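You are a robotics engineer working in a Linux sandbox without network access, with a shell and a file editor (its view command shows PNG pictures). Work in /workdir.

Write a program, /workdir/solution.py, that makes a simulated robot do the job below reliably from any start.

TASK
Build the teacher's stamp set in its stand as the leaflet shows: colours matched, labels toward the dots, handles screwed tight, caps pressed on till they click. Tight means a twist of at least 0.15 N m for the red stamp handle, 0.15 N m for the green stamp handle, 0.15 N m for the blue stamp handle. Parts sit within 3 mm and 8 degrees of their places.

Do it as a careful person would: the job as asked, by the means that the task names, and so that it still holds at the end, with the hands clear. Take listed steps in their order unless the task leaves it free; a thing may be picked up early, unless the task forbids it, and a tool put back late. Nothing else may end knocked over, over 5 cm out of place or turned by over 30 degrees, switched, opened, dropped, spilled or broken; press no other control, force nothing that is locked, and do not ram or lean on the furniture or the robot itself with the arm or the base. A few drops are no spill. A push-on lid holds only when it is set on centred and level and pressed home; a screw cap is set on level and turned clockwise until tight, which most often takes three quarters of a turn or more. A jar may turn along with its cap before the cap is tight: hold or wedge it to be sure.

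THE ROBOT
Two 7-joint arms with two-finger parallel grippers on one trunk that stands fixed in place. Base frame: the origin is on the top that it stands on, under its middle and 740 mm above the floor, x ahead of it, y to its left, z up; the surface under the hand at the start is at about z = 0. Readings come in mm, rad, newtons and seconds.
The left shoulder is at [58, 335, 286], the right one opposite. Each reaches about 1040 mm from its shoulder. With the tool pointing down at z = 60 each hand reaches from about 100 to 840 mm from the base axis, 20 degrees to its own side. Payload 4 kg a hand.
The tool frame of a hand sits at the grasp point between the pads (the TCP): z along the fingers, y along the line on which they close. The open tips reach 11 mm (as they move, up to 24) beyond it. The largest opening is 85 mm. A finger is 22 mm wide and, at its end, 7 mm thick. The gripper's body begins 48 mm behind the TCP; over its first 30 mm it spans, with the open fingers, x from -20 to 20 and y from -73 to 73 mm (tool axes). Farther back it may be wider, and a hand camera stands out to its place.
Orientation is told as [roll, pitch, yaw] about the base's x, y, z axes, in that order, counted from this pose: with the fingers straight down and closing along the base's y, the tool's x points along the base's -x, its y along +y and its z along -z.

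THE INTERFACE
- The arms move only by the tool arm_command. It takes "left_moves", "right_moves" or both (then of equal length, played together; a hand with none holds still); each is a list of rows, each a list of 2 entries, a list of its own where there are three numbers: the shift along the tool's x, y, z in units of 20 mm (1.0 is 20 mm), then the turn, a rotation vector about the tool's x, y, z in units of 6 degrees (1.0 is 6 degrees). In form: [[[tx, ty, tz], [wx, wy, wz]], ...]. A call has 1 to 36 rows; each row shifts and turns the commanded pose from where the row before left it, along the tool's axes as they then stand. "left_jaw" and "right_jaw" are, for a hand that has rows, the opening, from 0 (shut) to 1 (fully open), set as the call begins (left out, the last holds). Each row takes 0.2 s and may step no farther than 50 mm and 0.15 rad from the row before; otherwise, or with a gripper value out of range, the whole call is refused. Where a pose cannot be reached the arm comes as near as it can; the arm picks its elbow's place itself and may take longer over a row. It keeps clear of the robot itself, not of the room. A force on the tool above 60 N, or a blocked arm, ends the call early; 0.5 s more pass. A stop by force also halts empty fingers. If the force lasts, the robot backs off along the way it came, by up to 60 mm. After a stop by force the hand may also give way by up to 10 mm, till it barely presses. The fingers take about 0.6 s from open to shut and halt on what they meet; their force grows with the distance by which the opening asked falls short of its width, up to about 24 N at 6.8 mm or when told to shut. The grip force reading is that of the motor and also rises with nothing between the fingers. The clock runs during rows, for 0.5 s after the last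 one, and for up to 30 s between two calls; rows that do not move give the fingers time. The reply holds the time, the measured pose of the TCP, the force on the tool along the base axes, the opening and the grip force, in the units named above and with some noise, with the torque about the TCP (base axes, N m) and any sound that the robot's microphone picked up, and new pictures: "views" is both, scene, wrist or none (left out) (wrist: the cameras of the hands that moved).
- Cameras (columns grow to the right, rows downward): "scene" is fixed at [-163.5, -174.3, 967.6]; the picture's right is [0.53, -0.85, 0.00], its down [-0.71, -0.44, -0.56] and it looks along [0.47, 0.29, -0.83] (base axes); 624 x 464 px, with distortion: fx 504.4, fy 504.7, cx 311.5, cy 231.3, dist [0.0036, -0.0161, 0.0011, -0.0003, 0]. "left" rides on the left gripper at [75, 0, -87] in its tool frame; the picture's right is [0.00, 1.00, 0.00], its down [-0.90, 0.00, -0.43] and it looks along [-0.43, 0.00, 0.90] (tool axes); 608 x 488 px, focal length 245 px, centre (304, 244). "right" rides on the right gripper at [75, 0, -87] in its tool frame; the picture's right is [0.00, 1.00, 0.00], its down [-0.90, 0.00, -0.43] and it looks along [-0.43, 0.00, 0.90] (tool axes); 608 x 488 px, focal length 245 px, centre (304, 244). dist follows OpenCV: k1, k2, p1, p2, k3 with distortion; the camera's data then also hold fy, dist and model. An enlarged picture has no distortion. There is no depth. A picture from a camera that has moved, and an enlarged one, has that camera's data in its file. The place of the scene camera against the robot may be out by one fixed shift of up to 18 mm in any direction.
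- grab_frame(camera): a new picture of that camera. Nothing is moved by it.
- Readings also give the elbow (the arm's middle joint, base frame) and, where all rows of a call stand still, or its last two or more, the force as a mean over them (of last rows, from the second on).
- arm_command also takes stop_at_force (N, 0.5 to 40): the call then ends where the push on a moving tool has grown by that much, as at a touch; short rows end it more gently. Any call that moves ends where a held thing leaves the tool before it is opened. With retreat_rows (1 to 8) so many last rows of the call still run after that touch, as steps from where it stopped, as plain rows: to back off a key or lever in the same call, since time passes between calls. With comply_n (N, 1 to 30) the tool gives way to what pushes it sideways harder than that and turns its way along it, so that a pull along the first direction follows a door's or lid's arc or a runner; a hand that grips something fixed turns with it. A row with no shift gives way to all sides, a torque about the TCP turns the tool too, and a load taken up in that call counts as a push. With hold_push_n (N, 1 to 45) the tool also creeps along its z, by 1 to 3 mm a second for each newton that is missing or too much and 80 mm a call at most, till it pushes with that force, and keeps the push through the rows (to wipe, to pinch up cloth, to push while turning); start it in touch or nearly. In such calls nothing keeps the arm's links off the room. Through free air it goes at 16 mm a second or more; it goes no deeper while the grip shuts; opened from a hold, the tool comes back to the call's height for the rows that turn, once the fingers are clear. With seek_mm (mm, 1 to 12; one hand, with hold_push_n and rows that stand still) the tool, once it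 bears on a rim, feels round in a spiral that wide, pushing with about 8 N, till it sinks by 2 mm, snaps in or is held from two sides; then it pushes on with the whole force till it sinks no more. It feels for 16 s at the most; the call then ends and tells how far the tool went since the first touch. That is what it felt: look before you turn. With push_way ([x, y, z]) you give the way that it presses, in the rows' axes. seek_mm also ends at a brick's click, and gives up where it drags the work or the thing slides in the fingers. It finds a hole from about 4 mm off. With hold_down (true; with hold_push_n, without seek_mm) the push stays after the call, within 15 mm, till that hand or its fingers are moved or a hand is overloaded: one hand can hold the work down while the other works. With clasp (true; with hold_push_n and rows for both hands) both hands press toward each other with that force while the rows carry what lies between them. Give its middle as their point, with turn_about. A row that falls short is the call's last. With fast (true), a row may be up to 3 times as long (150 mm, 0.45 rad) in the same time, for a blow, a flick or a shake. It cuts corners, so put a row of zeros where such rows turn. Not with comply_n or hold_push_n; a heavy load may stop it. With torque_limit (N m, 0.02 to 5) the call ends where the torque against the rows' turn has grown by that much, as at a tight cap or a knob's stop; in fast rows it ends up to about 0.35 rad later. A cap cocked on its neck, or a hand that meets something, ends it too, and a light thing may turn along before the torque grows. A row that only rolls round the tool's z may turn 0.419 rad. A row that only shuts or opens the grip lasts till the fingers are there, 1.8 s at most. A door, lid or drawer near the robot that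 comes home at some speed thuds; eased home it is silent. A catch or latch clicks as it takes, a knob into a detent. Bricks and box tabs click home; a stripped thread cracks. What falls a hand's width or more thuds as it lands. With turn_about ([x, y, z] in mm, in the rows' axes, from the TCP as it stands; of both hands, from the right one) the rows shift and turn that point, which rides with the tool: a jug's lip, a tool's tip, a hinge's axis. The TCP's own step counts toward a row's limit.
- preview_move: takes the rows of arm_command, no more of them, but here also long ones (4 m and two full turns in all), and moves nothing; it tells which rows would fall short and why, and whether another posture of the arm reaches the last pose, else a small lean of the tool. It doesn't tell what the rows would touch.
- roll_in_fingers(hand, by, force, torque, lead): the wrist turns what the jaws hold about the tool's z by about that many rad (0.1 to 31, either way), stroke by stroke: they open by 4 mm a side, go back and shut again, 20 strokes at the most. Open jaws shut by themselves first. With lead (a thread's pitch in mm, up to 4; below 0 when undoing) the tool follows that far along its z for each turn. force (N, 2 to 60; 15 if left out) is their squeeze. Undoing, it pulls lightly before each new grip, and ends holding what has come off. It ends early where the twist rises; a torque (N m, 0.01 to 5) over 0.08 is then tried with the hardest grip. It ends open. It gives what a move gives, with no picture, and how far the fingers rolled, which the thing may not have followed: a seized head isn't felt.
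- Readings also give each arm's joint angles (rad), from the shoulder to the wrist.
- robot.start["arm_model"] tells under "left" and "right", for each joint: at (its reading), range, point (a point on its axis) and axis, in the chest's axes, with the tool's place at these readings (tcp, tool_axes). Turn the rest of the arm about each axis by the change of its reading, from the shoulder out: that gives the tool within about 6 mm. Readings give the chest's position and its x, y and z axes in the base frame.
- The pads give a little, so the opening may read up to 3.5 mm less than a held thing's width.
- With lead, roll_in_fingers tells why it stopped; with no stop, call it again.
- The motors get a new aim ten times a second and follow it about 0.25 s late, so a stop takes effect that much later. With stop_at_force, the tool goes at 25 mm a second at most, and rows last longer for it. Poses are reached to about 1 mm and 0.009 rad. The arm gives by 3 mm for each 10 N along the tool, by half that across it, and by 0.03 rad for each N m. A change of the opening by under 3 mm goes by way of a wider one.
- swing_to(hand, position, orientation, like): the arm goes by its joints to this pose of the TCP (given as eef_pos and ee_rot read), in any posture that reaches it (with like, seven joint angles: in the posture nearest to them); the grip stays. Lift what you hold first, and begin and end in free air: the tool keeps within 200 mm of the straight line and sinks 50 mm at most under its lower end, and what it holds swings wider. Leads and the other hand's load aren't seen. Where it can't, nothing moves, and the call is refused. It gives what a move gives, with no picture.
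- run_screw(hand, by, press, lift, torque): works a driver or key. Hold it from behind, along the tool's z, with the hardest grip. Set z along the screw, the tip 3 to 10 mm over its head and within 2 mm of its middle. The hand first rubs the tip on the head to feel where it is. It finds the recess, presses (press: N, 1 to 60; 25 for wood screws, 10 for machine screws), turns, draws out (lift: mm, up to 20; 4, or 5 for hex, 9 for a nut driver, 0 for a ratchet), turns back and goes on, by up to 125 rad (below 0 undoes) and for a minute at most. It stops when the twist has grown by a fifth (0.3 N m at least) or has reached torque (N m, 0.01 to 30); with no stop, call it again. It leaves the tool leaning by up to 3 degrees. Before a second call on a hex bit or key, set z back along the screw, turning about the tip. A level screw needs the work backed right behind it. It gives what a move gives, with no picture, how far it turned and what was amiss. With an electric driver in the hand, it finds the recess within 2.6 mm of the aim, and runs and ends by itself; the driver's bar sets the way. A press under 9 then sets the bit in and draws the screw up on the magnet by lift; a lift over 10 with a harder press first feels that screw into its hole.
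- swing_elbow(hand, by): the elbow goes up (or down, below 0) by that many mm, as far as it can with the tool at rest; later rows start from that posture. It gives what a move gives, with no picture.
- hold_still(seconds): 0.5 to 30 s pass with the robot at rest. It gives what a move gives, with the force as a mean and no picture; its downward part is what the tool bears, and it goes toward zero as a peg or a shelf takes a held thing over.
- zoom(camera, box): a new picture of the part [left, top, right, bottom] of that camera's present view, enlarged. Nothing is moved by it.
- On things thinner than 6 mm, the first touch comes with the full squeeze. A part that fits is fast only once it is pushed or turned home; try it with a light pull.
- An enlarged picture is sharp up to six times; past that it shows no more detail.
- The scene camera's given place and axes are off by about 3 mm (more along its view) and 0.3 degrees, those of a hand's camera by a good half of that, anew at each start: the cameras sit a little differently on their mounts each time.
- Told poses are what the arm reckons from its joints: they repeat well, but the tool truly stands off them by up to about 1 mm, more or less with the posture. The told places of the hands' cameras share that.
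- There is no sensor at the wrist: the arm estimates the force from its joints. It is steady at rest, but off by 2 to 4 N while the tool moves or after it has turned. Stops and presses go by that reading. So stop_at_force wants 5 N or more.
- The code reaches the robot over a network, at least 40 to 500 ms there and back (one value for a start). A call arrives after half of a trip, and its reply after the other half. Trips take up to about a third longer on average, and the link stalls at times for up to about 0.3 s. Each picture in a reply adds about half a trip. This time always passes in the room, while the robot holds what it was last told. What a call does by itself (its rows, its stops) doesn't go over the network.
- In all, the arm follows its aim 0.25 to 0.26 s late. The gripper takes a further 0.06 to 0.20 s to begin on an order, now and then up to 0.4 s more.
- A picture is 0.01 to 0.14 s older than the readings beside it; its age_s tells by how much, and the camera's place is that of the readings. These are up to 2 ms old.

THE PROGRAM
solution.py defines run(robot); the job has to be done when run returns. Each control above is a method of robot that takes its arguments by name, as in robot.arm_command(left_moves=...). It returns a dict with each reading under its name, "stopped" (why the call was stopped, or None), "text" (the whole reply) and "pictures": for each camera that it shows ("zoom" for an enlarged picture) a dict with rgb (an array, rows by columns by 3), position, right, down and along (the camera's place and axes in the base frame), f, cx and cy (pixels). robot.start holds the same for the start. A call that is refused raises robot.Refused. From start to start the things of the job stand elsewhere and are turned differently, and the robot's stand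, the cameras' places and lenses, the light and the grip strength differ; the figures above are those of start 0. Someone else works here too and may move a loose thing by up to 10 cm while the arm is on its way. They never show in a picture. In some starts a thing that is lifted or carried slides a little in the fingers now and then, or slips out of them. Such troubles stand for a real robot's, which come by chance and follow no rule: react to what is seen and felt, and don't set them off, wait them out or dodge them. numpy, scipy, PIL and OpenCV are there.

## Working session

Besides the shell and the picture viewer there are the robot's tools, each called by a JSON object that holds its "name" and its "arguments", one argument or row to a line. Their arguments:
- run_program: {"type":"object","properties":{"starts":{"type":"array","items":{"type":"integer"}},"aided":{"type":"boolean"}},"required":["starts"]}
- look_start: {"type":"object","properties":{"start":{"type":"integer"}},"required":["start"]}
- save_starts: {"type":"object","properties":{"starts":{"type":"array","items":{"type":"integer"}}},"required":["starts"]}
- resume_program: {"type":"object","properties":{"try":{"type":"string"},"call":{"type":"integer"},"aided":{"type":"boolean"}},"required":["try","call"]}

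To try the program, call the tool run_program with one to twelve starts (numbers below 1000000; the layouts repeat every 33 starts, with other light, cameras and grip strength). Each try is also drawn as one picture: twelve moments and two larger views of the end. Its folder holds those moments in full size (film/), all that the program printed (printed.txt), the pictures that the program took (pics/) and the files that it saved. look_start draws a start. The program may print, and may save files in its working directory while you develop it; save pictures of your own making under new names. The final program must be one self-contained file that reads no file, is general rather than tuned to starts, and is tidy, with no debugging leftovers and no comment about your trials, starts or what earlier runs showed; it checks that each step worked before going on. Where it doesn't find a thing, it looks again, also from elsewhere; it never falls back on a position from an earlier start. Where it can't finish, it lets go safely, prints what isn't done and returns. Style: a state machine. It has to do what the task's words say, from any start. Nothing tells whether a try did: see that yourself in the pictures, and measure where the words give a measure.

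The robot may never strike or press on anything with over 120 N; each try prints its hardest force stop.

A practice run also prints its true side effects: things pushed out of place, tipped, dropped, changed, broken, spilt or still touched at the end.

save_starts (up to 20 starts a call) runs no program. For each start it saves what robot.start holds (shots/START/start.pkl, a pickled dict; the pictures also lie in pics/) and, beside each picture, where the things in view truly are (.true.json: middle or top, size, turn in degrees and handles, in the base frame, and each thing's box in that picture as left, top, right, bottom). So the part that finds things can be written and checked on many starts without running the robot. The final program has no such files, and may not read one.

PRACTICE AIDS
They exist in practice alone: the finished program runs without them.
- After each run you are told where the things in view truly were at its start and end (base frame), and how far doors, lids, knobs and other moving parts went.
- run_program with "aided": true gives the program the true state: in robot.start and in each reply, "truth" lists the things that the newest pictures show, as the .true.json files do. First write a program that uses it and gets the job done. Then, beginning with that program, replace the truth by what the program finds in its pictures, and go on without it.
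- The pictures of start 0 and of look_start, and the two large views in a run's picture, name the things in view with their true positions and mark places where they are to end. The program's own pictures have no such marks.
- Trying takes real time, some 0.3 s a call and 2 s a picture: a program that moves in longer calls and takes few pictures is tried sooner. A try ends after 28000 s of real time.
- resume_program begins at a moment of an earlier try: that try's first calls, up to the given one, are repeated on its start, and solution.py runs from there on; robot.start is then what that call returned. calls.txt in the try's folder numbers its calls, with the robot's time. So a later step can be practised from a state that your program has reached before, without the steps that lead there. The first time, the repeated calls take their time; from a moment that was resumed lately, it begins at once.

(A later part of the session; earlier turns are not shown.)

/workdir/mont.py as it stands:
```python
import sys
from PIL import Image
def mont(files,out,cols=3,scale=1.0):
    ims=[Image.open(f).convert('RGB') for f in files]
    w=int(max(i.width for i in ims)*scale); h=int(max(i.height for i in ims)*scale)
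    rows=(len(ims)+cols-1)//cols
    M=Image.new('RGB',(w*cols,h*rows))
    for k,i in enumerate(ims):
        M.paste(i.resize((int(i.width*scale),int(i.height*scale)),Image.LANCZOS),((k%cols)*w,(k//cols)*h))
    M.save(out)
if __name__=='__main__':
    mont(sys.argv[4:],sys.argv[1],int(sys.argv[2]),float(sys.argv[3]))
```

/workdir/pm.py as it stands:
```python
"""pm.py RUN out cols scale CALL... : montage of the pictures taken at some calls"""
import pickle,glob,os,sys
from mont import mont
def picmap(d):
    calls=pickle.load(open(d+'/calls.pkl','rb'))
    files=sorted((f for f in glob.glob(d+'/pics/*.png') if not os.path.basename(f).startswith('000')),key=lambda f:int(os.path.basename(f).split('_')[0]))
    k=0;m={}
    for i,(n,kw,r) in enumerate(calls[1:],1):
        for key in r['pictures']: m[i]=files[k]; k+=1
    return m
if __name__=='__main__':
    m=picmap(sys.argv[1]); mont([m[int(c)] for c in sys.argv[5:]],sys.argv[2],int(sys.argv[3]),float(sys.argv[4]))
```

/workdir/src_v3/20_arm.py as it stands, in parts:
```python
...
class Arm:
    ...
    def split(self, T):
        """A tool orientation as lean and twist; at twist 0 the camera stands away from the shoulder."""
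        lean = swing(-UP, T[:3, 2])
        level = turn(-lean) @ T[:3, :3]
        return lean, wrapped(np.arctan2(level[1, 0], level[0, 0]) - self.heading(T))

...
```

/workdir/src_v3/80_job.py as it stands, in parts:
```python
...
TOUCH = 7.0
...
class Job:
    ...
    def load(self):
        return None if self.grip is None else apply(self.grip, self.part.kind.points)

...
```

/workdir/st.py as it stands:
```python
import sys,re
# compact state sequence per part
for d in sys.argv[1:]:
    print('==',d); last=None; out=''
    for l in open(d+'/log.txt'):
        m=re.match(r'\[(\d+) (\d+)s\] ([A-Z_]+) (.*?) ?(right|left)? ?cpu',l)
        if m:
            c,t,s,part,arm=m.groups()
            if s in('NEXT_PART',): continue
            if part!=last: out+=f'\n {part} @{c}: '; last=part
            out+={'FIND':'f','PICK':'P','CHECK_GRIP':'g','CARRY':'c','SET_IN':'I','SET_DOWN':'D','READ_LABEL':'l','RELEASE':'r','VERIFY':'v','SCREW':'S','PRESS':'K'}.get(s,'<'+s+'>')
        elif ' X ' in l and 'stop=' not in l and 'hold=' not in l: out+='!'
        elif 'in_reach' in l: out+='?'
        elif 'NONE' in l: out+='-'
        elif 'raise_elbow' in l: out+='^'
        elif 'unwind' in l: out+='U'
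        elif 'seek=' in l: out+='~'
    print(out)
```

View /workdir/runs/013_start2/film.png

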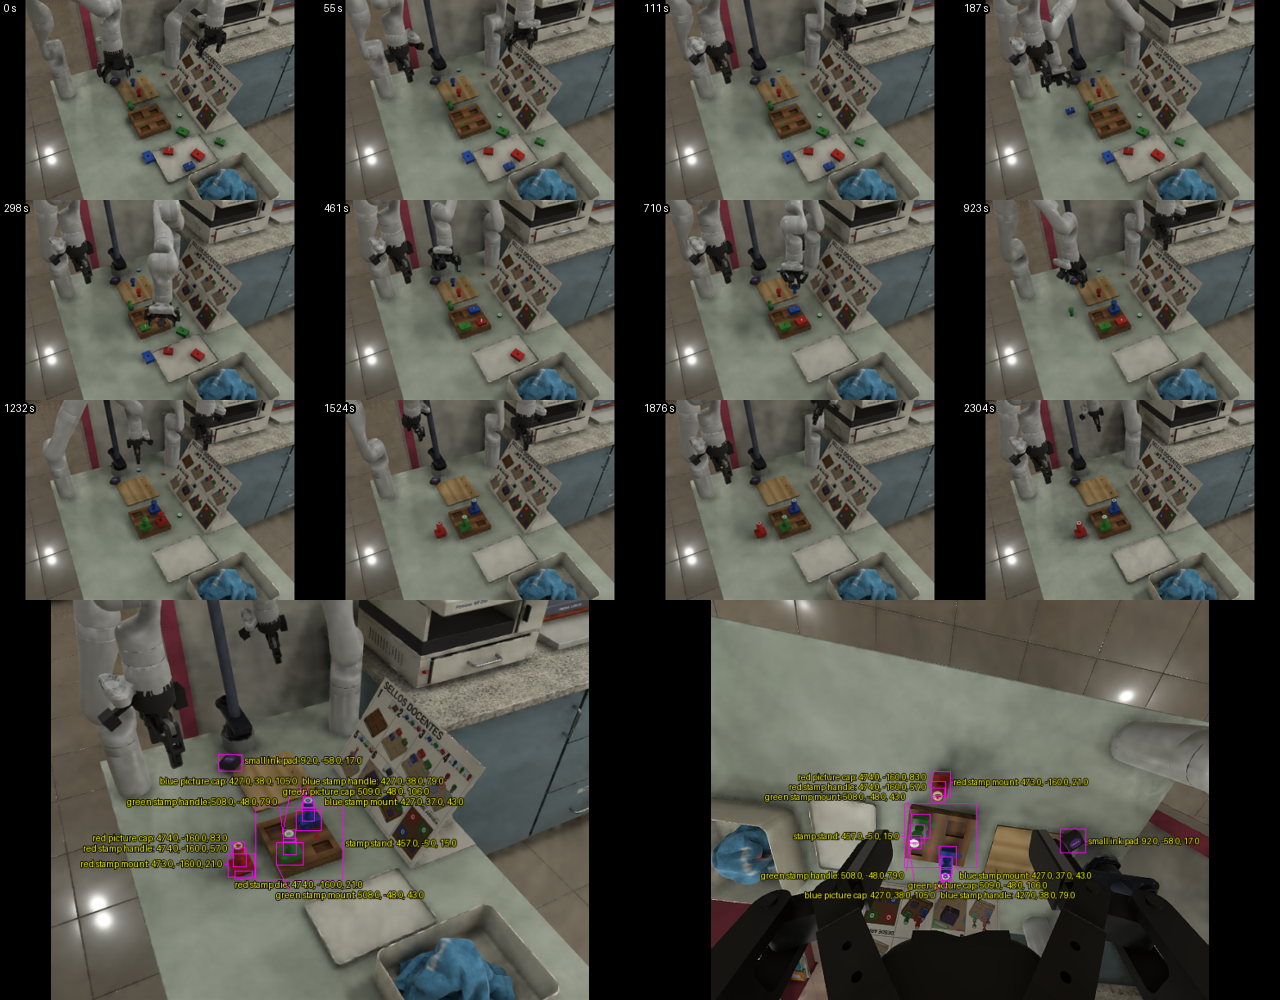

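```bash
cd /workdir && awk '/FIND red cap/{f=1} f{print}' runs/013_start2/log.txt | cut -c1-250 | awk '/AUDIT/{n++} {print; if(n){m++; if(m>6) exit}}' | grep -v "fit_stand\|best_hint" | tail -75
```

```text
[677 1309s] FIND red cap left cpu 214 real 1829
[686 1331s]    identify red cap (133.2,234.0,1.1 y-1.5 t0.4) q 0.97 ERR [ 0.1 -2.   1.1] true y53.0 t0
[686 1331s]    settled (133.1,234.0,1.1 y-1.7 t0.0) ERR [ 0.1 -2.   1.1] true y53.0 t0
[686 1331s] PICK red cap right cpu 230 real 1865
[686 1331s]    grasp 5.2 right az -7 pitch 15 w 26 slack 14.0
[689 1348s]    raise_elbow r swing_elbow 39 j [ 0.91  0.56 -0.43  1.91  0.04  0.63  0.83] elbow [ 201. -159.  644.] want [ 131. -136.  653.] 
[691 1351s]    retrace (132.6,234.1,0.7 y-2.7 t0.0) moved [ 0.4 -0.   0.5] 1.0d q 0.88 ERR [-0.4 -1.9  0.7] true y53.0 t0
[693 1355s]    move r stop=7.0 at [137.4 233.6  28.9] off [-0.9  0.4 -0.3] w 39.7 F [-0.1, 0.1, -0.8]  
[694 1357s]    move r open=0.0 at [137.5 233.6  29.2] w 25.6 F [-0.1, -0.9, -0.5]  
[696 1358s] CHECK_GRIP red cap right cpu 235 real 1893
[697 1358s]    trace_held (144.4,230.7,78.8 y-1.8 t0.3) moved [-0.1 -1.6 -0.1] 0.3d q 1.00 ERR [-0.6 -2.3  0.8] true y53.0 t1
[697 1358s] SET_DOWN red cap right cpu 235 real 1895
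[697 1358s]    spots 60 (568.0,-156.0,0.0 y-90.0 t0.0) (544.0,-156.0,0.0 y-60.0 t0.0)
[700 1374s]    trace_held (569.1,-157.9,129.0 y-89.9 t0.3) moved [ 0. -0. -0.] 0.3d q 1.00 ERR [-0.9 -1.9  1. ] true y-35.0 t1
[702 1378s]    move r stop=7.0 at [ 568.4 -161.4   33.5] off [-0.5  0.1 -0.7] w 25.6 F [-1.7, 0.1, -0.3] foot [ 567.4 -156.     5.3]  
[703 1380s]    move r X stop=7.0 at [ 569.7 -161.1   29.3] off [ 0.3  0.4 11.1] w 25.6 F [-0.3, -1.1, -0.6] foot [ 568.8 -155.6    1.1] the force on the tool changed by as much as was as 
[706 1383s] FIND red cap right cpu 246 real 1946
[713 1390s]    identify red cap (569.6,-158.2,0.4 y0.4 t1.1) q 0.98 ERR [-0.3 -2.1  0.4] true y-35.0 t0
[713 1390s]    settled (569.7,-158.0,0.4 y0.5 t0.0) ERR [-0.3 -2.   0.4] true y-35.0 t0
[713 1390s] PICK red cap right cpu 253 real 1965
[713 1390s]    grasp 0.7 right az 135 pitch 0 w 26 slack 14.0
[716 1401s]    retrace (570.4,-158.7,1.3 y1.2 t0.0) moved [ 1.   0.  -0.9] 0.7d q 0.88 ERR [ 0.4 -2.7  1.3] true y-35.0 t0
[718 1405s]    move r stop=7.0 at [ 569.9 -158.7   28.2] off [-0.5  0.   0.3] w 40.3 F [-0.5, 2.3, -0.6]  
[719 1407s]    move r open=0.0 at [ 570.  -158.7   28.6] w 25.6 F [-0.3, 1.8, 0.2]  
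[721 1409s] CHECK_GRIP red cap right cpu 255 real 1987
[722 1409s]    trace_held (570.6,-159.6,123.8 y0.4 t0.4) moved [ 0.8 -1.6  0.3] 0.4d q 1.00 ERR [ 0.6 -2.6  0.8] true y-36.0 t1
[722 1409s] CARRY red cap right cpu 255 real 1989
[726 1413s]    trace_held (485.3,8.7,175.4 y88.1 t0.3) moved [ 0.2  0.  -0.2] 0.5d q 0.97 ERR [ 0.3 -1.4  1.4] true y52.0 t1
[726 1413s] SET_IN red cap right cpu 255 real 1998
[728 1418s]    move r stop=7.0 at [511.8  31.7 137.8] off [ 1.  -0.4 -0.4] w 25.6 F [1.7, 0.1, -0.6] togoal [0.4 1. ] h 110.6  
[729 1419s]    move r X stop=7.0 at [511.2  33.3 132.9] off [ 1.4  0.8 11.7] w 25.6 F [-1.8, 1.5, 1.8] togoal [ 1.2 -0.6] h 105.7 the force on the tool changed by as much as was as 
[730 1421s]    move r hold=6.0 at [510.7  32.8 132.6] w 25.6 F [-1.0, 1.2, 6.6] togoal [ 0.6 -0.6] h 105.5  
[732 1422s]    move r stop=7.0 at [513.2  33.  138.8] off [0.5 0.9 0.6] w 25.6 F [0.0, -1.8, 1.6] togoal [2.4 1. ] h 111.6  
[733 1424s]    move r X stop=7.0 at [513.1  32.1 132.8] off [ 0.9  0.9 11.6] w 25.6 F [0.1, 1.6, 0.5] togoal [1.7 1.6] h 105.6 the force on the tool changed by as much as was as 
[734 1426s]    move r hold=6.0 at [513.3  32.1 132.6] w 25.6 F [0.6, 2.0, 5.4] togoal [2.  1.7] h 105.5  
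[736 1428s]    move r stop=7.0 at [508.7  32.3 138.2] off [-0.2  0.2  0. ] w 25.6 F [0.5, 0.2, 0.5] togoal [-1.4 -1.6] h 111.0  
[737 1429s]    move r X stop=7.0 at [509.6  32.5 132.9] off [ 0.5  0.6 11.7] w 25.6 F [-0.8, -0.3, 0.8] togoal [-0.6 -1.1] h 105.7 the force on the tool changed by as much as was as 
[738 1431s]    move r hold=6.0 at [509.4  32.4 132.6] w 25.6 F [0.9, 0.0, 5.9] togoal [-0.7 -1.2] h 105.4  
[740 1432s]    move r stop=7.0 at [512.7  34.4 138.3] off [1.  0.6 0.1] w 25.6 F [-0.4, 0.4, -2.1] togoal [ 2.8 -0.2] h 111.1  
[741 1434s]    move r X stop=7.0 at [512.   33.4 132.8] off [ 1.2  0.3 11.6] w 25.6 F [0.9, -0.6, 1.5] togoal [1.6 0. ] h 105.6 the force on the tool changed by as much as was as 
[742 1436s]    move r hold=6.0 at [512.2  33.8 132.6] w 25.6 F [0.4, -0.4, 6.0] togoal [ 2.2 -0.2] h 105.4  
[744 1438s]    move r stop=7.0 at [509.2  30.4 139.1] off [-0.6 -0.1  0.9] w 25.6 F [-0.6, -1.5, 0.2] togoal [-2.2  0.1] h 111.9  
[745 1439s]    move r X stop=7.0 at [510.9  30.6 132.9] off [ 0.4  0.1 11.7] w 25.6 F [-1.5, -0.9, -0.3] togoal [-0.8  1.2] h 105.8 the force on the tool changed by as much as was as 
[746 1441s]    move r hold=6.0 at [510.9  30.8 132.7] w 25.6 F [-1.5, -2.0, 6.0] togoal [-0.5  1. ] h 105.6  
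[748 1443s]    move r stop=7.0 at [509.3  33.8 138. ] off [-0.5  0.  -0.2] w 25.6 F [1.4, -0.6, 1.3] togoal [ 0.  -2.2] h 110.8  
[749 1444s]    move r X stop=7.0 at [510.5  34.4 132.4] off [ 0.1  0.7 11.2] w 25.6 F [-1.2, -0.9, -3.2] togoal [ 1.4 -1.9] h 105.2 the force on the tool changed by as much as was as ['heard: snap']
[750 1446s]    move r hold=6.0 at [511.   35.4 132.4] w 25.6 F [-1.9, -0.5, 6.5] togoal [ 2.3 -2.1] h 105.2  
[752 1448s]    move r stop=7.0 at [511.9  30.6 137.4] off [ 0.2  0.1 -0.8] w 25.6 F [-0.5, 2.0, 0.2] togoal [-0.1  1.8] h 110.3  
[753 1449s]    move r X stop=7.0 at [512.2  31.1 135.1] off [ 0.6  0.8 13.9] w 25.6 F [-0.2, -0.9, -0.1] togoal [0.4 1.6] h 108.0 the force on the tool changed by as much as was as 
[754 1451s]    move r hold=6.0 at [512.   31.2 134.9] w 25.6 F [-0.1, -1.0, 6.4] togoal [0.4 1.5] h 107.8  
[757 1453s] CARRY red cap right cpu 255 real 2080
[761 1455s]    trace_held (474.8,-2.7,211.7 y89.1 t0.3) moved [ 0.9  0.1 -1.1] 0.4d q 0.84 ERR [ 0.8 -0.7  2.7] true y53.0 t1
[761 1455s] SET_IN red cap right cpu 258 real 2090
[763 1464s]    move r stop=7.0 at [510.9  31.7 137.5] off [0.6 0.  0.2] w 25.6 F [-0.6, -1.9, -1.2] togoal [0.4 0.3] h 111.2  
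[764 1465s]    move r X stop=7.0 at [510.1  32.8 135. ] off [ 0.5  1.1 14.7] w 25.6 F [0.1, 0.4, -0.3] togoal [ 0.6 -1. ] h 108.7 the force on the tool changed by as much as was as 
[766 1467s] CARRY red cap right cpu 258 real 2108
[769 1468s] CARRY red cap right cpu 259 real 2113
[772 1471s] CARRY red cap right cpu 260 real 2119
[772 1471s] SET_DOWN red cap right cpu 260 real 2120
[772 1471s]    spots 60 (448.0,-180.0,0.0 y90.0 t0.0) (400.0,-180.0,0.0 y90.0 t0.0)
[774 1480s]    move r  at [ 447.  -182.8  149.9] off [-1.1 -0.7  0.2] w 25.6 F [0.3, 0.7, -1.2] foot [ 446.8 -180.9  123.8]  ['heard: pop']
[775 1480s]    trace_held (448.2,-181.3,123.1 y90.0 t35.8) moved [-0.7 -0.   2.1] 36.2d q 0.62 ERR [-1.3 -1.8 -0. ] true y57.0 t37
[776 1484s]    move r X  at [ 460.7 -168.1   86.2] off [ 2.7  4.1 32. ] w 28.8 F [-0.5, 2.2, -10.5] foot [ 452.2 -174.5   61. ] the force on the tool passed its limit at 63 N (th 
[777 1485s]    move r X stop=7.0 at [ 463.2 -168.1   85.9] off [ 5.2  4.1 55.7] w 28.8 F [-0.4, 0.3, 2.2] foot [ 455.3 -174.3   60.5] the force on the tool changed by as much as was as 
[780 1488s] AUDIT red cap right cpu 266 real 2152
[780 1488s] FIND red cap right cpu 266 real 2152
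[787 1496s]    identify red mount (472.5,-162.0,12.9 y90.1 t0.9) q 0.84 ERR [-0.4 -1.8  1.4] true y-90.0 t0
[788 1496s] FIND red cap right cpu 268 real 2165
[795 1502s]    identify red mount (472.1,-161.8,14.6 y90.2 t2.5) q 0.84 ERR [-0.5 -1.9  3.1] true y-90.0 t0
```

```bash
cd /workdir && python3 st.py runs/013_start{26,3,5,6,9,13,16,22,30,31,24}
```

```text
== runs/013_start26

  @0: <SURVEY>^^^^^^^<CALIBRATE>^^
 blue die @98: fPgcI~rv
 green die @129: fPfPgDfPgcI~rv
 red die @197: fPgcIrv
 blue mount @227: flPgDflPgcIrv
 green mount @293: flPgcIrv
 red mount @331: flPgcI~rv
 blue handle @370: fPgDfPgDf^^PgcISv
 green handle @456: fPgD^fPgcISv
 red handle @516: fPgcISv
 blue cap @549: fPgcIKv
 green cap @579: ffPgcIK!v
 red cap @620: fP???-^!!fPgcIKv
 ink pad @671: fPgcccccDfPgcI~rv
  @745: <INSPECT><FINISH>U<REPORT>
== runs/013_start3

  @0: <SURVEY>^<CALIBRATE>
 blue die @74: fPgcI~rv
 green die @105: fPgcI~rv
 red die @136: f^PgcI~rv
 blue mount @170: flPgcI~rv
 green mount @209: flPgcI~rv
 red mount @248: flPgcI~rv
 blue handle @291: fPgcDfPgcISv
 green handle @353: fPgDfPgD^fPgcISv
 red handle @441: fPgDfPgcISv
 blue cap @502: fPgcIKv
 green cap @534: fPgDfPgcIKv
 red cap @589: fPgDfPgcIKv
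 ink pad @646: fPgD^fPgcI~rv
  @708: <INSPECT><FINISH><REPORT>
== runs/013_start5

  @0: <SURVEY><CALIBRATE>^
 blue die @75: fffPgcIrv
 green die @123: fPgcIrv
 red die @153: fPgcI~rv
 blue mount @184: flPgcIrv
 green mount @220: flPgcIrv
 red mount @258: flPgcIrv
 blue handle @294: fPgDfP^gDfPfPgcISv
 green handle @389: fPgcISv
 red handle @422: fPgcISv
 blue cap @455: fPgcIKv
 green cap @487: fPgcIK!v
 red cap @518: fPgcIKv
 ink pad @548: fPgDfPgcIrv
  @605: <INSPECT><FINISH><REPORT>
== runs/013_start6

  @0: <SURVEY>^<CALIBRATE>
 blue die @76: fPgcDfPgcIrv
 green die @137: fPgcI~rv
 red die @168: fPgcIrv
 blue mount @198: flPgDflPgc^Irv
 green mount @267: flPgcIrv
 red mount @303: flPgcIrv
 blue handle @341: fPgDfPgcISv
 green handle @401: f^PgDfPgDfPgcISv
 red handle @488: f^PgcISv
 blue cap @523: f^PgcD^fPgcIK!v
 green cap @588: fPgDfPgcIKv
 red cap @646: fPfPf^P!!fP???-fP???-!fP^gDfPgcIKv
 ink pad @805: fPgcDfPgcI~rv
  @863: <INSPECT><FINISH><REPORT>
== runs/013_start9

  @0: <SURVEY><CALIBRATE>^^
 blue die @84: fPgDfPgcI~rv
 green die @140: fPgcI~rv
 red die @171: fPgcIrv
 blue mount @201: flPgcIrv
 green mount @237: flPgcI~rv
 red mount @276: flPgcI~rv
 blue handle @313: f^PgcISv
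 green handle @349: fPgcISv
 red handle @384: fPgcISv
 blue cap @420: fPgcIKv
 green cap @452: fPgcIKv
 red cap @482: fPgcIK!v
 ink pad @515: fP^gcI~rv
  @550: <INSPECT><FINISH><REPORT>
== runs/013_start13

  @0: <SURVEY><CALIBRATE>
 blue die @74: fPgcIrv
 green die @106: fPgcI~rv
 red die @137: f^PfPgcI~rv
 blue mount @186: flPgcI~rv
 green mount @223: flPgcIrv
 red mount @262: flPgcIrv
 blue handle @298: fPgD^fPgcI~Sv
 green handle @363: fPgcISv
 red handle @396: fPgcISv
 blue cap @429: fPgcIKv
 green cap @461: fPgcIK!v
 red cap @492: fPgcIK!v
 ink pad @525: fPgcI~rv
  @558: <INSPECT><FINISH><REPORT>
== runs/013_start16

  @0: <SURVEY>^^^^^<CALIBRATE>^
 blue die @92: f^fPgDfPgcI~rv
 green die @158: fPgcIrv
 red die @190: fPgcIrv
 blue mount @220: flPgcIrv
 green mount @256: flPgcIrv
 red mount @292: flPgcI~rv
 blue handle @331: fPgDfPgD^^fP^gcISv
 green handle @419: fPfPgcDfPgcISv
 red handle @491: fPgcISv
 blue cap @524: fPgcIKv
 green cap @554: fP^^^gc^IK!v
 red cap @592: fPgcIKv
 ink pad @622: fPgcI~rv
  @653: <INSPECT><FINISH><REPORT>
== runs/013_start22

  @0: <SURVEY><CALIBRATE>^
 blue die @69: fP^^gcDfPgcIrv
 green die @131: fP^gcIrv
 red die @163: f^^fPgDfPgcIrv
 blue mount @231: flPgcIrv
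 green mount @267: flPgDflPgcIrv
 red mount @338: f^^^^lPflPgDflPgcIrv
 blue handle @430: fPgcISv
 green handle @463: fPgcISv
 red handle @496: fPgcISv
 blue cap @529: f^PgcIKv
 green cap @561: fUPgcDfPgcIKv
 red cap @621: fPgcIK!v
 ink pad @652: fP^gDfPgc^Irv
  @711: <INSPECT><FINISH><REPORT>
== runs/013_start30

  @0: <SURVEY><CALIBRATE>
 blue die @74: fPgcI~cIrv
 green die @115: ffPgcIfPgccccDfPgcI~rv
 red die @217: ff^Pgc!fP!gf^PgDfPgc^IcIcIcD<AUDIT>fPgDfPgD^^fPgc^Irv
 blue mount @423: fflP^gcIrv
 green mount @469: flPgcI~cIrv
 red mount @516: flPgcIrv
 blue handle @552: fPgcISv
 green handle @585: f^PgcISv
 red handle @620: fPgDfPgcISv
 blue cap @683: f^PgcIK!v
 green cap @716: fPgcccccDfPgDfPgDfPgcIK!v
 red cap @838: fPgDfPgcIKv
 ink pad @893: fPgcccccDfPgcI~rv
  @969: <INSPECT><FINISH><REPORT>
== runs/013_start31

  @0: <SURVEY><CALIBRATE>
 blue die @74: fPgcI~rv
 green die @105: fP^gcI~rv
 red die @138: fP^gcI~rv
 blue mount @173: flPgcI~rv
 green mount @214: flPgcI~rv
 red mount @251: flPgcIrv
 blue handle @287: fPgDfPgcI~S!v
 green handle @346: f^PgcISv
 red handle @384: f^PgDfPgcISv
 blue cap @444: fPgcIKv
 green cap @474: fPgcIKv
 red cap @504: fPgcIKv
 ink pad @534: fPgcI~rv
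  @565: <INSPECT><FINISH><REPORT>
== runs/013_start24

  @0: <SURVEY>^<CALIBRATE>^
 blue die @84: fPgcI~rv
 green die @115: fPgcI~rv
 red die @146: fPgcI~rv
 blue mount @179: flPgDflPgcI~cI~rv
 green mount @255: flPgDflPgcI~rv
 red mount @322: flPgD^flPgcI~rv
 blue handle @391: f^PgcISv
 green handle @427: fPfPgcISv
 red handle @476: fPgcISv
 blue cap @511: fPgcIK!v
 green cap @542: fPgcIK!v
 red cap @575: fPgcIKv
 ink pad @605: fPgcI~!~!cI~!~!cI~~cI~rv
  @687: <INSPECT><FINISH><REPORT>
```

```bash
cd /workdir && cat > /tmp/a.py <<'E'
import pickle,sys,numpy as np
c=pickle.load(open('runs/013_start2/calls.pkl','rb'))
for i in list(range(604,616))+list(range(722,778)):
    n,kw,r=c[i]
    t={x['name']:x for x in r.get('truth') or []}
    s=' | '.join(f"{k.split()[-1]} {t[k]['centre']} t{t[k].get('tilt')}" for k in ('stamp stand','red stamp mount','red stamp handle','red picture cap') if k in t)
    if n in('zoom','grab_frame'): print(i,n,s)
E
python3 /tmp/a.py; grep -n "^\[72[3-6] " runs/013_start2/log.txt | cut -c1-200; cat src/55_parts.py | head -120
```

```text
613 grab_frame stand [457.0, -5.0, 15.0] t0 | mount [510.0, 37.0, 43.0] t0 | handle [510.0, 37.0, 79.0] t0 | cap [133.0, 236.0, 6.0] t0
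614 zoom stand [457.0, -5.0, 15.0] t0 | mount [510.0, 37.0, 43.0] t0 | handle [510.0, 37.0, 79.0] t0 | cap [133.0, 236.0, 6.0] t0
722 zoom stand [457.0, -5.0, 15.0] t0 | mount [510.0, 37.0, 43.0] t0 | handle [510.0, 37.0, 79.0] t0 | cap [570.0, -157.0, 129.0] t1
725 grab_frame stand [457.0, -5.0, 15.0] t0 | mount [510.0, 37.0, 43.0] t0 | handle [510.0, 37.0, 79.0] t0 | cap [485.0, 10.0, 180.0] t1
726 zoom stand [457.0, -5.0, 15.0] t0 | mount [510.0, 37.0, 43.0] t0 | handle [510.0, 37.0, 79.0] t0 | cap [485.0, 10.0, 180.0] t1
760 grab_frame stand [457.0, -5.0, 15.0] t0 | mount [472.0, -3.0, 154.0] t1 | handle [473.0, -3.0, 189.0] t1 | cap [474.0, -3.0, 215.0] t1
761 zoom stand [457.0, -5.0, 15.0] t0 | mount [473.0, -3.0, 154.0] t1 | handle [473.0, -3.0, 189.0] t1 | cap [474.0, -2.0, 215.0] t1
769 grab_frame stand [457.0, -5.0, 15.0] t0 | mount [508.0, 30.0, 137.0] t1 | handle [509.0, 30.0, 172.0] t1 | cap [509.0, 31.0, 199.0] t1
772 grab_frame stand [457.0, -5.0, 15.0] t0 | mount [525.0, 47.0, 191.0] t1 | handle [526.0, 48.0, 227.0] t1 | cap [527.0, 48.0, 253.0] t1
775 zoom stand [457.0, -5.0, 15.0] t0 | mount [472.0, -156.0, 78.0] t37 | handle [458.0, -171.0, 107.0] t37 | cap [447.0, -182.0, 128.0] t37
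435:[725 1413s]    fit_stand (457.2,-7.1,0.0 y-91.3 t0.0) q 1.00 ERR [ 0.2 -2.1  0. ] true y-91.0 t0
436:[726 1413s]    trace_held (485.3,8.7,175.4 y88.1 t0.3) moved [ 0.2  0.  -0.2] 0.5d q 0.97 ERR [ 0.3 -1.4  1.4] true y52.0 t1
437:[726 1413s] SET_IN red cap right cpu 255 real 1998


# --------------------------------------------------------------------------------------------- finding the parts

def rings(*profile):
    """Points of a round solid, from pairs of height and radius."""
    angles = np.linspace(0, 2 * np.pi, 32, endpoint=False)
    return np.array([(radius * np.cos(a), radius * np.sin(a), z) for z, radius in profile for a in angles])


def block(half_x, half_y, bottom, top, bevel=0.0):
    insets = bevel * (1.0 - np.eye(3)) if bevel else np.zeros((1, 3))
    return np.vstack([corners((-half_x, -half_y, bottom) + inset, (half_x, half_y, top) - inset) for inset in insets])


@dataclass(eq=False)
class Kind:
    """A kind of part. Its frame lies in the middle of its foot, with z up and x along its longer side."""
    name: str
    solids: list    # convex pieces
    painted: list   # those that show its colour
    round: bool
    area: float     # of its colour, seen from above
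    waist: float    # height at which it is gripped
    bite: float     # how far the finger tips reach below the waist
    seat: float     # height of its foot when it is in its place
    rest: float     # the same before it is screwed or pressed home
    entry: float    # the same where it first meets what it goes into or onto
    turns: int      # in how many turns it fits its place

    @cached_property
    def points(self):
        return np.vstack(self.solids)

    @cached_property
    def middle(self):
        return np.vstack(self.painted).mean(axis=0)

    def width(self, azimuth):
        return np.ptp(self.points @ yawed(azimuth)[:, 1])

    def held_at(self, azimuth, pitch, shy=0.0, aside=0.0):
        """The tool's pose in the part's frame, for fingers that come from some side; they may stop short or aside."""
        frame = pose(self.waist * UP, yawed(azimuth) @ turn([0.0, pitch, 0.0]) @ TOOL_DOWN)
        return frame @ pose([aside, 0.0, self.bite - shy - tip_reach(self.width(azimuth))])


HANDLE_SOLIDS = [rings((0, 10.9), (14, 7.9)), rings((14, 7.9), (22, 7.9)),
                 rings((22, 7.9), (30, 14.3), (44, 14.3), (46, 13.2)), rings((46, 8), (50.8, 8), (52, 7.2))]
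RUBBER, STUD = block(21.3, 14.3, 0, 3), rings((17, 3), (41, 3))
DIE = Kind("die", [block(22, 15, 0, 17), STUD], [block(21.8, 14.8, 3, 17, 0.5)], False, 1400, 13, 3, 22, 22, 30, 2)
MOUNT = Kind("mount", [block(26, 19, 0, 19)], [block(25.9, 18.9, 0, 19, 0.5)], False, 2100, 12, 6, 34, 34, 63, 1)
HANDLE = Kind("handle", HANDLE_SOLIDS, HANDLE_SOLIDS, True, 900, 37, 9, 53, 56, 63, 16)
CAP = Kind("cap", [rings((0, 13), (12, 13))], [rings((0, 12.8), (11.4, 12.8), (12, 12.2))], True, 280, 7, 4, 99, 100, 105, 16)
PAD = Kind("ink pad", [block(24, 24, 0, 22)], [rings((22, 16.9))], False, 900, 15, 4, 22, 22, 30, 4)
PAD_BOX = block(23.7, 23.7, 0, 22, 1.1)
DISCS = {CAP: rings((12.35, 10.6)), PAD: PAD.painted[0]}
WAYS = np.array([(np.cos(a), np.sin(a)) for a in np.linspace(0, 2 * np.pi, 32, endpoint=False)])


@dataclass(frozen=True)
class Part:
    colour: str
    kind: Kind

    def __str__(self):
        return self.kind.name if self.kind is PAD else f"{self.colour} {self.kind.name}"

    @property
    def painted(self):
        """The rubber of a die is red too."""
        return [RUBBER] + DIE.painted if self.kind is DIE and self.colour == "red" else self.kind.painted

    def faces(self, eye, sunk):
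        """The outlines to trace from a point in the part's frame: solids, a colour, and the side that it is on."""
        solids, colour = ([PAD_BOX], "dark") if self.kind is PAD else (self.painted, self.colour)
        faces = [([np.maximum(solid, [-np.inf, -np.inf, sunk]) for solid in solids if solid[:, 2].max() > sunk], colour, 1)]
        if self.kind in DISCS and unit(eye - DISCS[self.kind].mean(axis=0))[2] > 0.3:
            faces.append(([DISCS[self.kind]], self.colour, 1 if self.kind is PAD else -1))
        return faces

    def place(self, stand, height=None):
        return stand @ pose([*POCKETS[self.colour][0], self.kind.seat if height is None else height])


class Outline:
    """How far a patch of a picture reaches in each way; ways in which it is cut off don't count."""

    def __init__(self, view, patch, cut):
        self.view = view
        contours = cv2.findContours(patch.astype(np.uint8), cv2.RETR_EXTERNAL, cv2.CHAIN_APPROX_SIMPLE)[0]
        border = np.vstack(contours)[:, 0] if contours else np.zeros((1, 2))
        tips = border[(border @ WAYS.T).argmax(axis=0)]
        self.reach = (tips * WAYS).sum(axis=1) + 0.4
        self.free = ~view.lookup(cut, tips + 2.0 * WAYS, True) & bool(contours)
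        self.middle = (border.min(axis=0) + border.max(axis=0)) / 2
        self.back = inverse(view.pose)

    def misses(self, points):
        """By how many mm the patch reaches beyond the points."""
        local = apply(self.back, points)
        beyond = self.reach - (self.view.pixels(local) @ WAYS.T).max(axis=0)
        return beyond[self.free] * local[:, 2].mean() / self.view.f


def patches(mask, least, join):
    """The connected patches of a mask that have at least so many pixels; gaps up to a width are bridged."""
    joined = ndimage.binary_fill_holes(cv2.dilate(mask.astype(np.uint8), np.ones((int(join) + 1,) * 2)))
    count, labels = cv2.connectedComponents(joined.astype(np.uint8))
    labels *= mask
    sizes = np.bincount(labels.ravel(), minlength=count)
    return [labels == label for label in range(1, count) if sizes[label] >= least]


def meeting_point(outlines):
    """The point nearest to the rays through the outlines' middles, and how far the farthest ray passes from it."""
    eyes = [outline.view.pose[:3, 3] for outline in outlines]
    rays = [unit(outline.view.rays(outline.middle)) for outline in outlines]
    across = [np.eye(3) - np.outer(ray, ray) for ray in rays]
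    point = np.linalg.lstsq(sum(across), sum(A @ eye for A, eye in zip(across, eyes)), rcond=None)[0]
```

```bash
cd /workdir && python3 pm.py runs/013_start2 v/m.png 3 0.7 724 725 726 759 760 761 768 771 775
```

```text
Traceback (most recent call last):
  File "/workdir/pm.py", line 12, in <module>
    m=picmap(sys.argv[1]); mont([m[int(c)] for c in sys.argv[5:]],sys.argv[2],int(sys.argv[3]),float(sys.argv[4]))
                                 ~^^^^^^^^
KeyError: 724
```

```bash
cd /workdir
python3 ins.py runs/013_start* 2>&1 | cut -c1-170 | tail -150 | grep -i "cap\|pad" | head -70
```

```text
cap 37 percep err mean [-0.36 -0.15] sd [1.15 1.04] aim err sd [0.48 0.45] seeks [37] fails 2
pad 14 percep err mean [ 0.99 -0.3 ] sd [1.4  0.87] aim err sd [0.57 0.66] seeks [2 9 3] fails 3
```

```bash
cd /workdir && lg(){ awk -v a=$2 -v b=$3 '{n=substr($1,2)+0} n>=a&&n<=b' runs/$1/log.txt | cut -c1-${4:-200}; }; cat > lg.sh <<'E'
#!/bin/bash
awk -v a=$2 -v b=$3 '{n=substr($1,2)+0} n>=a&&n<=b' /workdir/runs/$1/log.txt | sed 's/ cpu [0-9]* real [0-9]*//; s/the force on the tool changed by as much as was as/TOUCH/' | cut -c1-${4:-190}
E
chmod +x lg.sh; ./lg.sh 013_start2 144 175; echo; ./lg.sh 013_start2 302 375 | grep -v raise_elbow
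```

```text
[144 218s]    trace blue die (424.6,37.5,22.4 y-90.4 t0.0) moved [ 0.7 -0.8  0. ] 0.0d q 0.97 ERR [-0.4 -0.5 -0.1] true y-90.0 t0
[144 218s] NEXT_PART blue die left
[144 218s] FIND green die left
[144 218s]    best_hint [713. 236.  15.] [1482. 1558. 1275.] None v0
[151 226s]    identify green die (715.1,239.0,0.9 y34.4 t3.2) q 0.95 ERR [-0.6  0.1  0.4] true y35.0 t0
[151 226s]    settled (715.3,239.7,1.2 y34.5 t0.0) ERR [-0.7 -0.3  0.7] true y35.0 t0
[151 226s] PICK green die left
[151 226s]    grasp 0.1 left az 180 pitch 0 w 30 slack 14.0
[154 232s]    retrace (715.6,239.9,1.5 y34.5 t0.0) moved [ 0.4  0.1 -0.2] 0.1d q 1.00 ERR [-0.4 -0.1  1. ] true y35.0 t0
[156 237s]    move l stop=7.0 at [714.9 239.9  34.4] off [-0.7  0.  -0.7] w 44.1 F [1.2, 0.7, 1.3]  
[157 239s]    move l open=0.0 at [715.1 240.   34.7] w 30.0 F [0.7, 0.8, 0.7]  
[159 240s] CHECK_GRIP green die left
[160 240s]    trace_held (715.5,240.4,71.7 y34.5 t0.1) moved [ 1.5 -0.8 -0.5] 0.3d q 0.95 ERR [-0.5 -0.5  1.2] true y35.0 t0
[160 240s] CARRY green die left
[162 243s]    move l X  at [649.3 160.3 113.2] off [142.6 171.6 -17.6] w 0.0 F [0.8, -0.2, 0.3] foot [651.1 161.1  80. ] the held thing left the tool; the commanded pose i 
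[164 245s] FIND green die left
[164 245s]    best_hint [649. 160.  12.] [] die v0
[171 251s]    identify green die (657.8,152.0,5.5 y8.0 t1.9) q 0.95 ERR [-0.5 -1.2  0.9] true y8.0 t0
[171 251s]    identify green mount (588.8,112.5,1.8 y31.1 t1.5) q 0.93 ERR [ 0.  -0.6  1.3] true y-149.0 t0
[171 251s]    settled (658.2,151.9,5.4 y8.1 t0.0) ERR [-0.8 -1.1  0.9] true y8.0 t0
[171 251s] PICK green die left
[171 251s]    grasp 1.2 left az 90 pitch 0 w 44 slack 14.0
[174 260s]    retrace (658.6,151.9,5.0 y7.8 t0.0) moved [ 0.1 -0.4  0.4] 0.3d q 0.97 ERR [-0.4 -1.1  0.5] true y8.0 t0

[302 452s]    retrace (506.5,-47.7,34.8 y-91.3 t0.0) moved [-1.1  0.2 -0.4] 0.2d q 1.00 ERR [-0.5 -0.7  0.3] true y-91.0 t0
[302 452s]    label_side -1.0
[302 452s] NEXT_PART green mount left
[302 452s] FIND red mount left
[302 452s]    best_hint [234.   8.  14.] [1024.] None v0
[309 460s]    identify red handle (260.2,21.4,9.7 y-108.2 t0.7) q 0.83 ERR [-0.9 -1.3  1.7] true y-105.0 t0
[310 460s] FIND red mount left
[310 460s]    best_hint [233.  38.  12.] [730.] None v0
[317 467s]    identify red handle (260.2,22.5,9.6 y121.5 t0.9) q 0.86 ERR [-0.9 -0.8  1.6] true y-105.0 t0
[318 467s] FIND red mount left
[318 467s]    best_hint [137. 233.  15.] [296. 267. 296. 109.] None v0
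[327 484s]    identify red cap (133.3,234.2,0.5 y86.2 t0.3) q 0.99 ERR [ 0.3 -1.8  0.5] true y53.0 t0
[328 484s] FIND red mount right
[328 484s]    best_hint [272.  -4.  12.] [1165.] None v0
[335 492s]    identify red handle (260.8,21.0,9.0 y-101.6 t0.3) q 0.85 ERR [-0.3 -1.9  1. ] true y-105.0 t0
[336 492s] FIND red mount right
[336 492s]    best_hint [272.  -4.  12.] [1165.] None v1
[343 499s]    identify red handle (260.9,21.9,9.3 y-49.7 t1.5) q 0.83 ERR [-0.4 -1.7  1.3] true y-105.0 t0
[344 499s] FIND red mount right
[344 499s]    best_hint [234.   8.  14.] [1024.] None v1
[351 507s]    identify red handle (260.0,20.3,9.3 y1.9 t0.5) q 0.87 ERR [-0.9 -2.5  1.3] true y-105.0 t0
[352 507s] FIND red mount right
[352 507s]    best_hint [233.  38.  12.] [730.] None v1
[359 514s]    identify red handle (260.2,21.0,9.4 y-4.3 t0.2) q 0.91 ERR [-0.9 -2.1  1.4] true y-105.0 t0
[360 514s] FIND red mount right
[360 514s]    best_hint [272.  -4.  12.] [1165.] None v2
[367 522s]    identify red handle (260.1,20.7,8.6 y-0.9 t0.3) q 0.86 ERR [-0.8 -2.4  0.6] true y-105.0 t0
[368 522s] FIND red mount right
[368 522s] SURVEY red mount right
```

```bash
cd /workdir && ./lg.sh 013_start26 684 712 | grep -v raise_elbow; echo; ./lg.sh 013_start24 616 680 170| grep -v raise_elbow
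```

```text
[684 1379s]    retrace (66.7,95.0,4.0 y-10.4 t0.0) moved [-0.1 -0.2  1.9] 0.2d q 0.52 ERR [-0.3  1.   0. ] true y170.0 t9
[686 1384s]    move r stop=7.0 at [67.1 95.6 37. ] off [ 0.4  0.6 -0.4] w 62.0 F [0.0, -0.9, 1.2]  
[687 1385s]    move r open=0.0 at [66.7 95.6 37.5] w 49.2 F [0.5, -0.3, 1.1]  
[689 1387s] CHECK_GRIP ink pad right
[690 1387s]    trace_held (66.6,94.4,70.9 y-10.1 t0.4) moved [-2.1  0.5  1.4] 0.5d q 0.34 ERR [-0.4  0.4 -0.1] true y170.0 t9
[690 1387s] CARRY ink pad right
[693 1394s]    fit_stand (410.6,28.9,-0.1 y0.4 t0.0) q 1.00 ERR [ 0.6  0.9 -0.1] true y0.0 t0
[694 1394s]    trace_held (413.2,-9.0,122.5 y-89.7 t0.3) moved [-2.3  0.5  1.4] 0.4d q 0.37 ERR [ 0.1  1.  -0.5] true y90.0 t9
[694 1394s] CARRY ink pad right
[697 1398s]    fit_stand (410.8,28.7,0.2 y0.4 t0.0) q 0.99 ERR [0.8 0.7 0.2] true y0.0 t0
[698 1398s]    trace_held (401.8,-10.1,131.5 y-89.6 t1.2) moved [-1.9  0.4  1.6] 1.4d q 0.34 ERR [ 0.   1.  -0.5] true y90.0 t9
[698 1398s] CARRY ink pad right
[701 1401s]    fit_stand (410.8,29.0,0.1 y0.5 t0.0) q 0.95 ERR [0.8 1.  0.1] true y0.0 t0
[702 1401s]    trace_held (451.2,-8.9,121.9 y-89.5 t1.6) moved [-2.5  0.5  1.5] 1.4d q 0.34 ERR [-0.1  1.1 -0.1] true y90.0 t9
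[702 1401s] CARRY ink pad right
[705 1404s]    fit_stand (410.4,28.2,-0.5 y0.8 t0.0) q 0.57 ERR [ 0.4  0.2 -0.5] true y0.0 t0
[705 1404s]    fit_stand (425.2,37.9,0.0 y80.2 t0.0) q 0.28 ERR [15.2  9.9  0. ] true y0.0 t0
[705 1404s]    fit_stand (432.3,37.7,-0.0 y168.5 t0.0) q 0.22 ERR [22.3  9.7 -0. ] true y0.0 t0
[705 1404s]    fit_stand (423.3,18.4,-0.0 y-84.8 t0.0) q 0.18 ERR [13.3 -9.6 -0. ] true y0.0 t0
[705 1404s]    fit_stand (410.6,28.2,-0.0 y0.8 t0.0) q 0.50 ERR [ 0.6  0.2 -0. ] true y0.0 t0
[705 1404s] CARRY ink pad right
[705 1404s] SET_DOWN ink pad right
[705 1404s]    spots 60 (376.0,-132.0,0.0 y-90.0 t0.0) (568.0,60.0,0.0 y-120.0 t0.0)
[708 1412s]    trace_held (374.2,-130.2,122.8 y-90.0 t0.6) moved [-2.1  0.6  1.3] 0.8d q 0.34 ERR [ 0.3  0.8 -0.2] true y90.0 t9
[710 1417s]    move r stop=7.0 at [ 375.9 -131.2   39.2] off [-0.1  0.8  0.8] w 49.2 F [0.2, -0.9, -0.2] foot [ 376.  -131.1    6.8]  
[711 1418s]    move r X stop=7.0 at [ 376.9 -131.4   37.6] off [ 0.8  1.4 15.2] w 49.2 F [-0.7, 0.9, 0.4] foot [ 376.9 -131.2    5.2] TOUCH 

[617 1415s]    move r stop=7.0 at [272.6   2.5  40.9] off [-0.5  0.5  0. ] w 62.0 F [-1.2, 0.3, 0.7]  
[618 1417s]    move r open=0.0 at [272.5   2.4  40.8] w 48.0 F [-0.6, 0.1, 0.4]  
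[620 1419s] CHECK_GRIP ink pad right
[621 1419s]    trace_held (273.1,2.4,72.0 y43.5 t0.4) moved [-2.   0.4 -0.2] 0.7d q 0.98 ERR [1.1 0.3 0. ] true y-137.0 t0
[621 1419s] CARRY ink pad right
[624 1424s]    fit_stand (515.8,17.8,0.4 y-2.9 t0.0) q 1.00 ERR [ 0.8 -0.2  0.4] true y-3.0 t0
[625 1424s]    trace_held (522.5,-20.5,122.6 y-2.7 t0.3) moved [-0.3 -0.   0.4] 0.1d q 0.81 ERR [0.6 0.5 0.6] true y177.0 t1
[625 1424s] SET_IN ink pad right
[627 1431s]    move r stop=7.0 at [557.8 -25.3  68.5] off [-0.5 -1.2 -0.5] w 48.0 F [0.4, 0.8, 0.4] togoal [-0.3  1.4] h 35.5  
[628 1433s]    move r X stop=7.0 at [559.7 -23.2  63.2] off [ 1.  -0.3 14.2] w 48.0 F [-0.4, 0.2, 1.7] togoal [ 1.7 -0.9] h 30.2 TOUCH 
[629 1435s]    move r hold=6.0 at [559.3 -23.5  63.2] w 48.0 F [-2.1, -0.4, 5.7] togoal [ 1.2 -0.6] h 30.2  
[630 1452s]    move r hold=9.0 seek=3.0 at [559.6 -19.5  62.9] w 48.0 F [-3.3, -1.5, 8.2] togoal [ 1.5 -4.6] h 29.9  
[631 1454s]    move r X  at [557.8 -19.8  68.6] off [-1.8 -0.3 -6.3] w 48.0 F [-0.3, -0.5, -0.9] togoal [-0.4 -4.2] h 35.6  
[632 1455s]    move r stop=7.0 at [560.4 -23.3  69.8] off [0.2 0.8 0.8] w 48.0 F [0.0, -0.1, -0.4] togoal [ 1.9 -0.9] h 36.8  
[633 1457s]    move r X stop=7.0 at [560.6 -24.7  63.3] off [ 0.7  0.2 14.3] w 48.0 F [-0.8, -2.0, 1.7] togoal [2.2 0.5] h 30.3 TOUCH 
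[634 1459s]    move r hold=6.0 at [560.6 -24.3  63.1] w 48.0 F [-1.1, -1.5, 5.2] togoal [2.3 0.1] h 30.1  
[635 1476s]    move r hold=9.0 seek=3.0 at [559.3 -22.9  63.1] w 48.0 F [-0.6, -2.2, 9.3] togoal [ 1.2 -1.2] h 30.1  
[636 1477s]    move r X  at [557.3 -23.1  68.2] off [-2.  -0.2 -6.9] w 48.0 F [-1.3, -0.9, 0.0] togoal [-1.2 -1. ] h 35.2  
[638 1479s] CARRY ink pad right
[641 1481s]    fit_stand (515.9,17.9,-0.3 y-3.0 t0.0) q 0.99 ERR [ 0.9 -0.1 -0.3] true y-3.0 t0
[642 1481s]    trace_held (508.7,-21.6,132.6 y-3.1 t0.3) moved [ 0.1 -0.  -0.1] 0.2d q 0.85 ERR [ 0.6  0.4 -0.4] true y177.0 t0
[642 1481s] SET_IN ink pad right
[644 1490s]    move r stop=7.0 at [558.3 -24.6  68.1] off [ 0.1 -0.6 -0. ] w 48.0 F [-1.2, -0.6, 0.2] togoal [0.3 0.6] h 35.9  
[645 1492s]    move r X stop=7.0 at [558.5 -23.2  62.9] off [ 0.3  0.2 14.8] w 48.0 F [0.6, -0.4, 0.0] togoal [ 0.4 -0.8] h 30.7 TOUCH 
[646 1494s]    move r hold=6.0 at [559.3 -22.8  63.1] w 48.0 F [0.4, -0.8, 5.7] togoal [ 1.3 -1.3] h 30.9  
[647 1503s]    move r X hold=9.0 seek=3.0 at [556.3 -15.2  62.9] w 48.0 F [-3.3, -2.4, 7.5] togoal [-2.1 -8.8] h 30.7  
[648 1504s]    move r X  at [557.7 -16.9  69.2] off [ 1.4 -1.7 -5.7] w 48.0 F [0.8, -0.2, -1.3] togoal [-0.6 -7.2] h 37.0  
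[649 1505s]    move r stop=7.0 at [560.2 -23.9  68.2] off [0.1 0.1 0.1] w 48.0 F [-0.2, 0.0, 0.2] togoal [ 1.9 -0.1] h 36.1  
[650 1507s]    move r X stop=7.0 at [559.8 -24.1  63.4] off [-0.3  0.  15.3] w 48.0 F [-0.1, -0.9, 1.2] togoal [1.6 0.1] h 31.3 TOUCH 
[651 1509s]    move r hold=6.0 at [560.7 -23.5  63. ] w 48.0 F [-0.9, -2.1, 5.9] togoal [ 2.6 -0.6] h 30.9  
[652 1516s]    move r X hold=9.0 seek=3.0 at [562.3 -35.7  63.1] w 48.0 F [3.2, -0.8, 6.6] togoal [ 5.1 11.3] h 30.9  
[653 1518s]    move r X  at [559.1 -37.3  69.5] off [-3.2 -1.6 -5.6] w 48.0 F [0.8, 0.3, -1.9] togoal [ 1.8 13.4] h 37.4  
[655 1520s] CARRY ink pad right
[658 1522s]    fit_stand (516.0,17.8,0.4 y-2.8 t0.0) q 1.00 ERR [ 1.  -0.2  0.4] true y-3.0 t0
[659 1522s]    trace_held (558.8,-23.9,123.1 y-3.2 t0.1) moved [-0.1  0.   0.1] 0.2d q 0.87 ERR [0.8 0.1 0.1] true y177.0 t0
[659 1522s] SET_IN ink pad right
[661 1529s]    move r stop=7.0 at [558.9 -23.3  68.8] off [ 0.2  0.7 -0.1] w 48.0 F [0.7, -0.5, -0.7] togoal [ 0.2 -0.8] h 35.9  
[662 1531s]    move r X stop=7.0 at [559.8 -24.3  63.1] off [ 1.3  0.4 14.2] w 48.0 F [0.7, -0.2, 1.1] togoal [1.3 0.2] h 30.1 TOUCH 
[663 1533s]    move r hold=6.0 at [559.7 -24.6  63.2] w 48.0 F [-0.5, 0.7, 4.2] togoal [1.2 0.4] h 30.2  
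[664 1542s]    move r X hold=9.0 seek=3.0 at [559.4 -16.2  62.9] w 48.0 F [-1.8, 2.5, 8.3] togoal [ 0.5 -8. ] h 29.9  
[666 1544s]    move r stop=7.0 at [560.4 -23.9  68.7] off [-0.2  0.1 -0.2] w 48.0 F [0.5, -1.1, -0.6] togoal [ 1.6 -0.1] h 35.8  
[667 1546s]    move r X stop=7.0 at [561.3 -23.3  63.1] off [ 0.5  0.8 14.2] w 48.0 F [-0.7, -1.5, 2.7] togoal [ 2.6 -0.6] h 30.2 TOUCH 
[668 1548s]    move r hold=6.0 at [561.3 -23.4  62.9] w 48.0 F [-1.9, -2.3, 6.5] togoal [ 2.7 -0.6] h 29.9  
[669 1565s]    move r hold=9.0 seek=3.0 at [560.8 -19.3  63.1] w 48.0 F [-1.0, -1.7, 8.6] togoal [ 2.1 -4.8] h 30.1  
[672 1569s] CARRY ink pad right
[675 1571s]    fit_stand (515.0,17.7,-0.6 y-2.7 t0.0) q 0.73 ERR [ 0.  -0.3 -0.6] true y-3.0 t0
[675 1571s]    fit_stand (535.3,24.0,0.0 y76.3 t0.0) q 0.31 ERR [20.3  6.   0. ] true y-3.0 t0
[675 1571s]    fit_stand (538.4,23.6,0.0 y163.7 t0.0) q 0.23 ERR [23.4  5.6  0. ] true y-3.0 t0
[675 1571s]    fit_stand (532.5,13.2,-0.0 y-94.6 t0.0) q 0.07 ERR [17.5 -4.8 -0. ] true y-3.0 t0
[675 1571s]    fit_stand (515.4,17.7,0.0 y-2.8 t0.0) q 0.75 ERR [ 0.4 -0.3  0. ] true y-3.0 t0
[675 1571s]    fit_stand (515.0,17.7,-0.6 y-2.7 t0.0) q 0.72 ERR [ 0.  -0.3 -0.6] true y-3.0 t0
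[676 1571s]    trace_held (583.8,-25.7,172.2 y-2.5 t0.2) moved [ 0.1  0.  -0.1] 0.1d q 0.94 ERR [0.8 0.3 0.2] true y178.0 t0
[676 1571s] SET_IN ink pad right
[678 1581s]    move r stop=7.0 at [558.2 -24.4  66.9] off [ 0.5 -0.3 -1. ] w 48.0 F [1.1, -0.1, 0.1] togoal [0.5 0.2] h 35.0  
[679 1583s]    move r X stop=7.0 at [558.  -23.2  62.9] off [ 0.8  0.5 15. ] w 48.0 F [0.0, -0.5, -0.8] togoal [ 0.5 -1. ] h 31.0 TOUCH 
[680 1585s]    move r hold=6.0 at [558.3 -23.   62.9] w 48.0 F [-1.1, 0.1, 5.9] togoal [ 0.8 -1.3] h 31.0  
```

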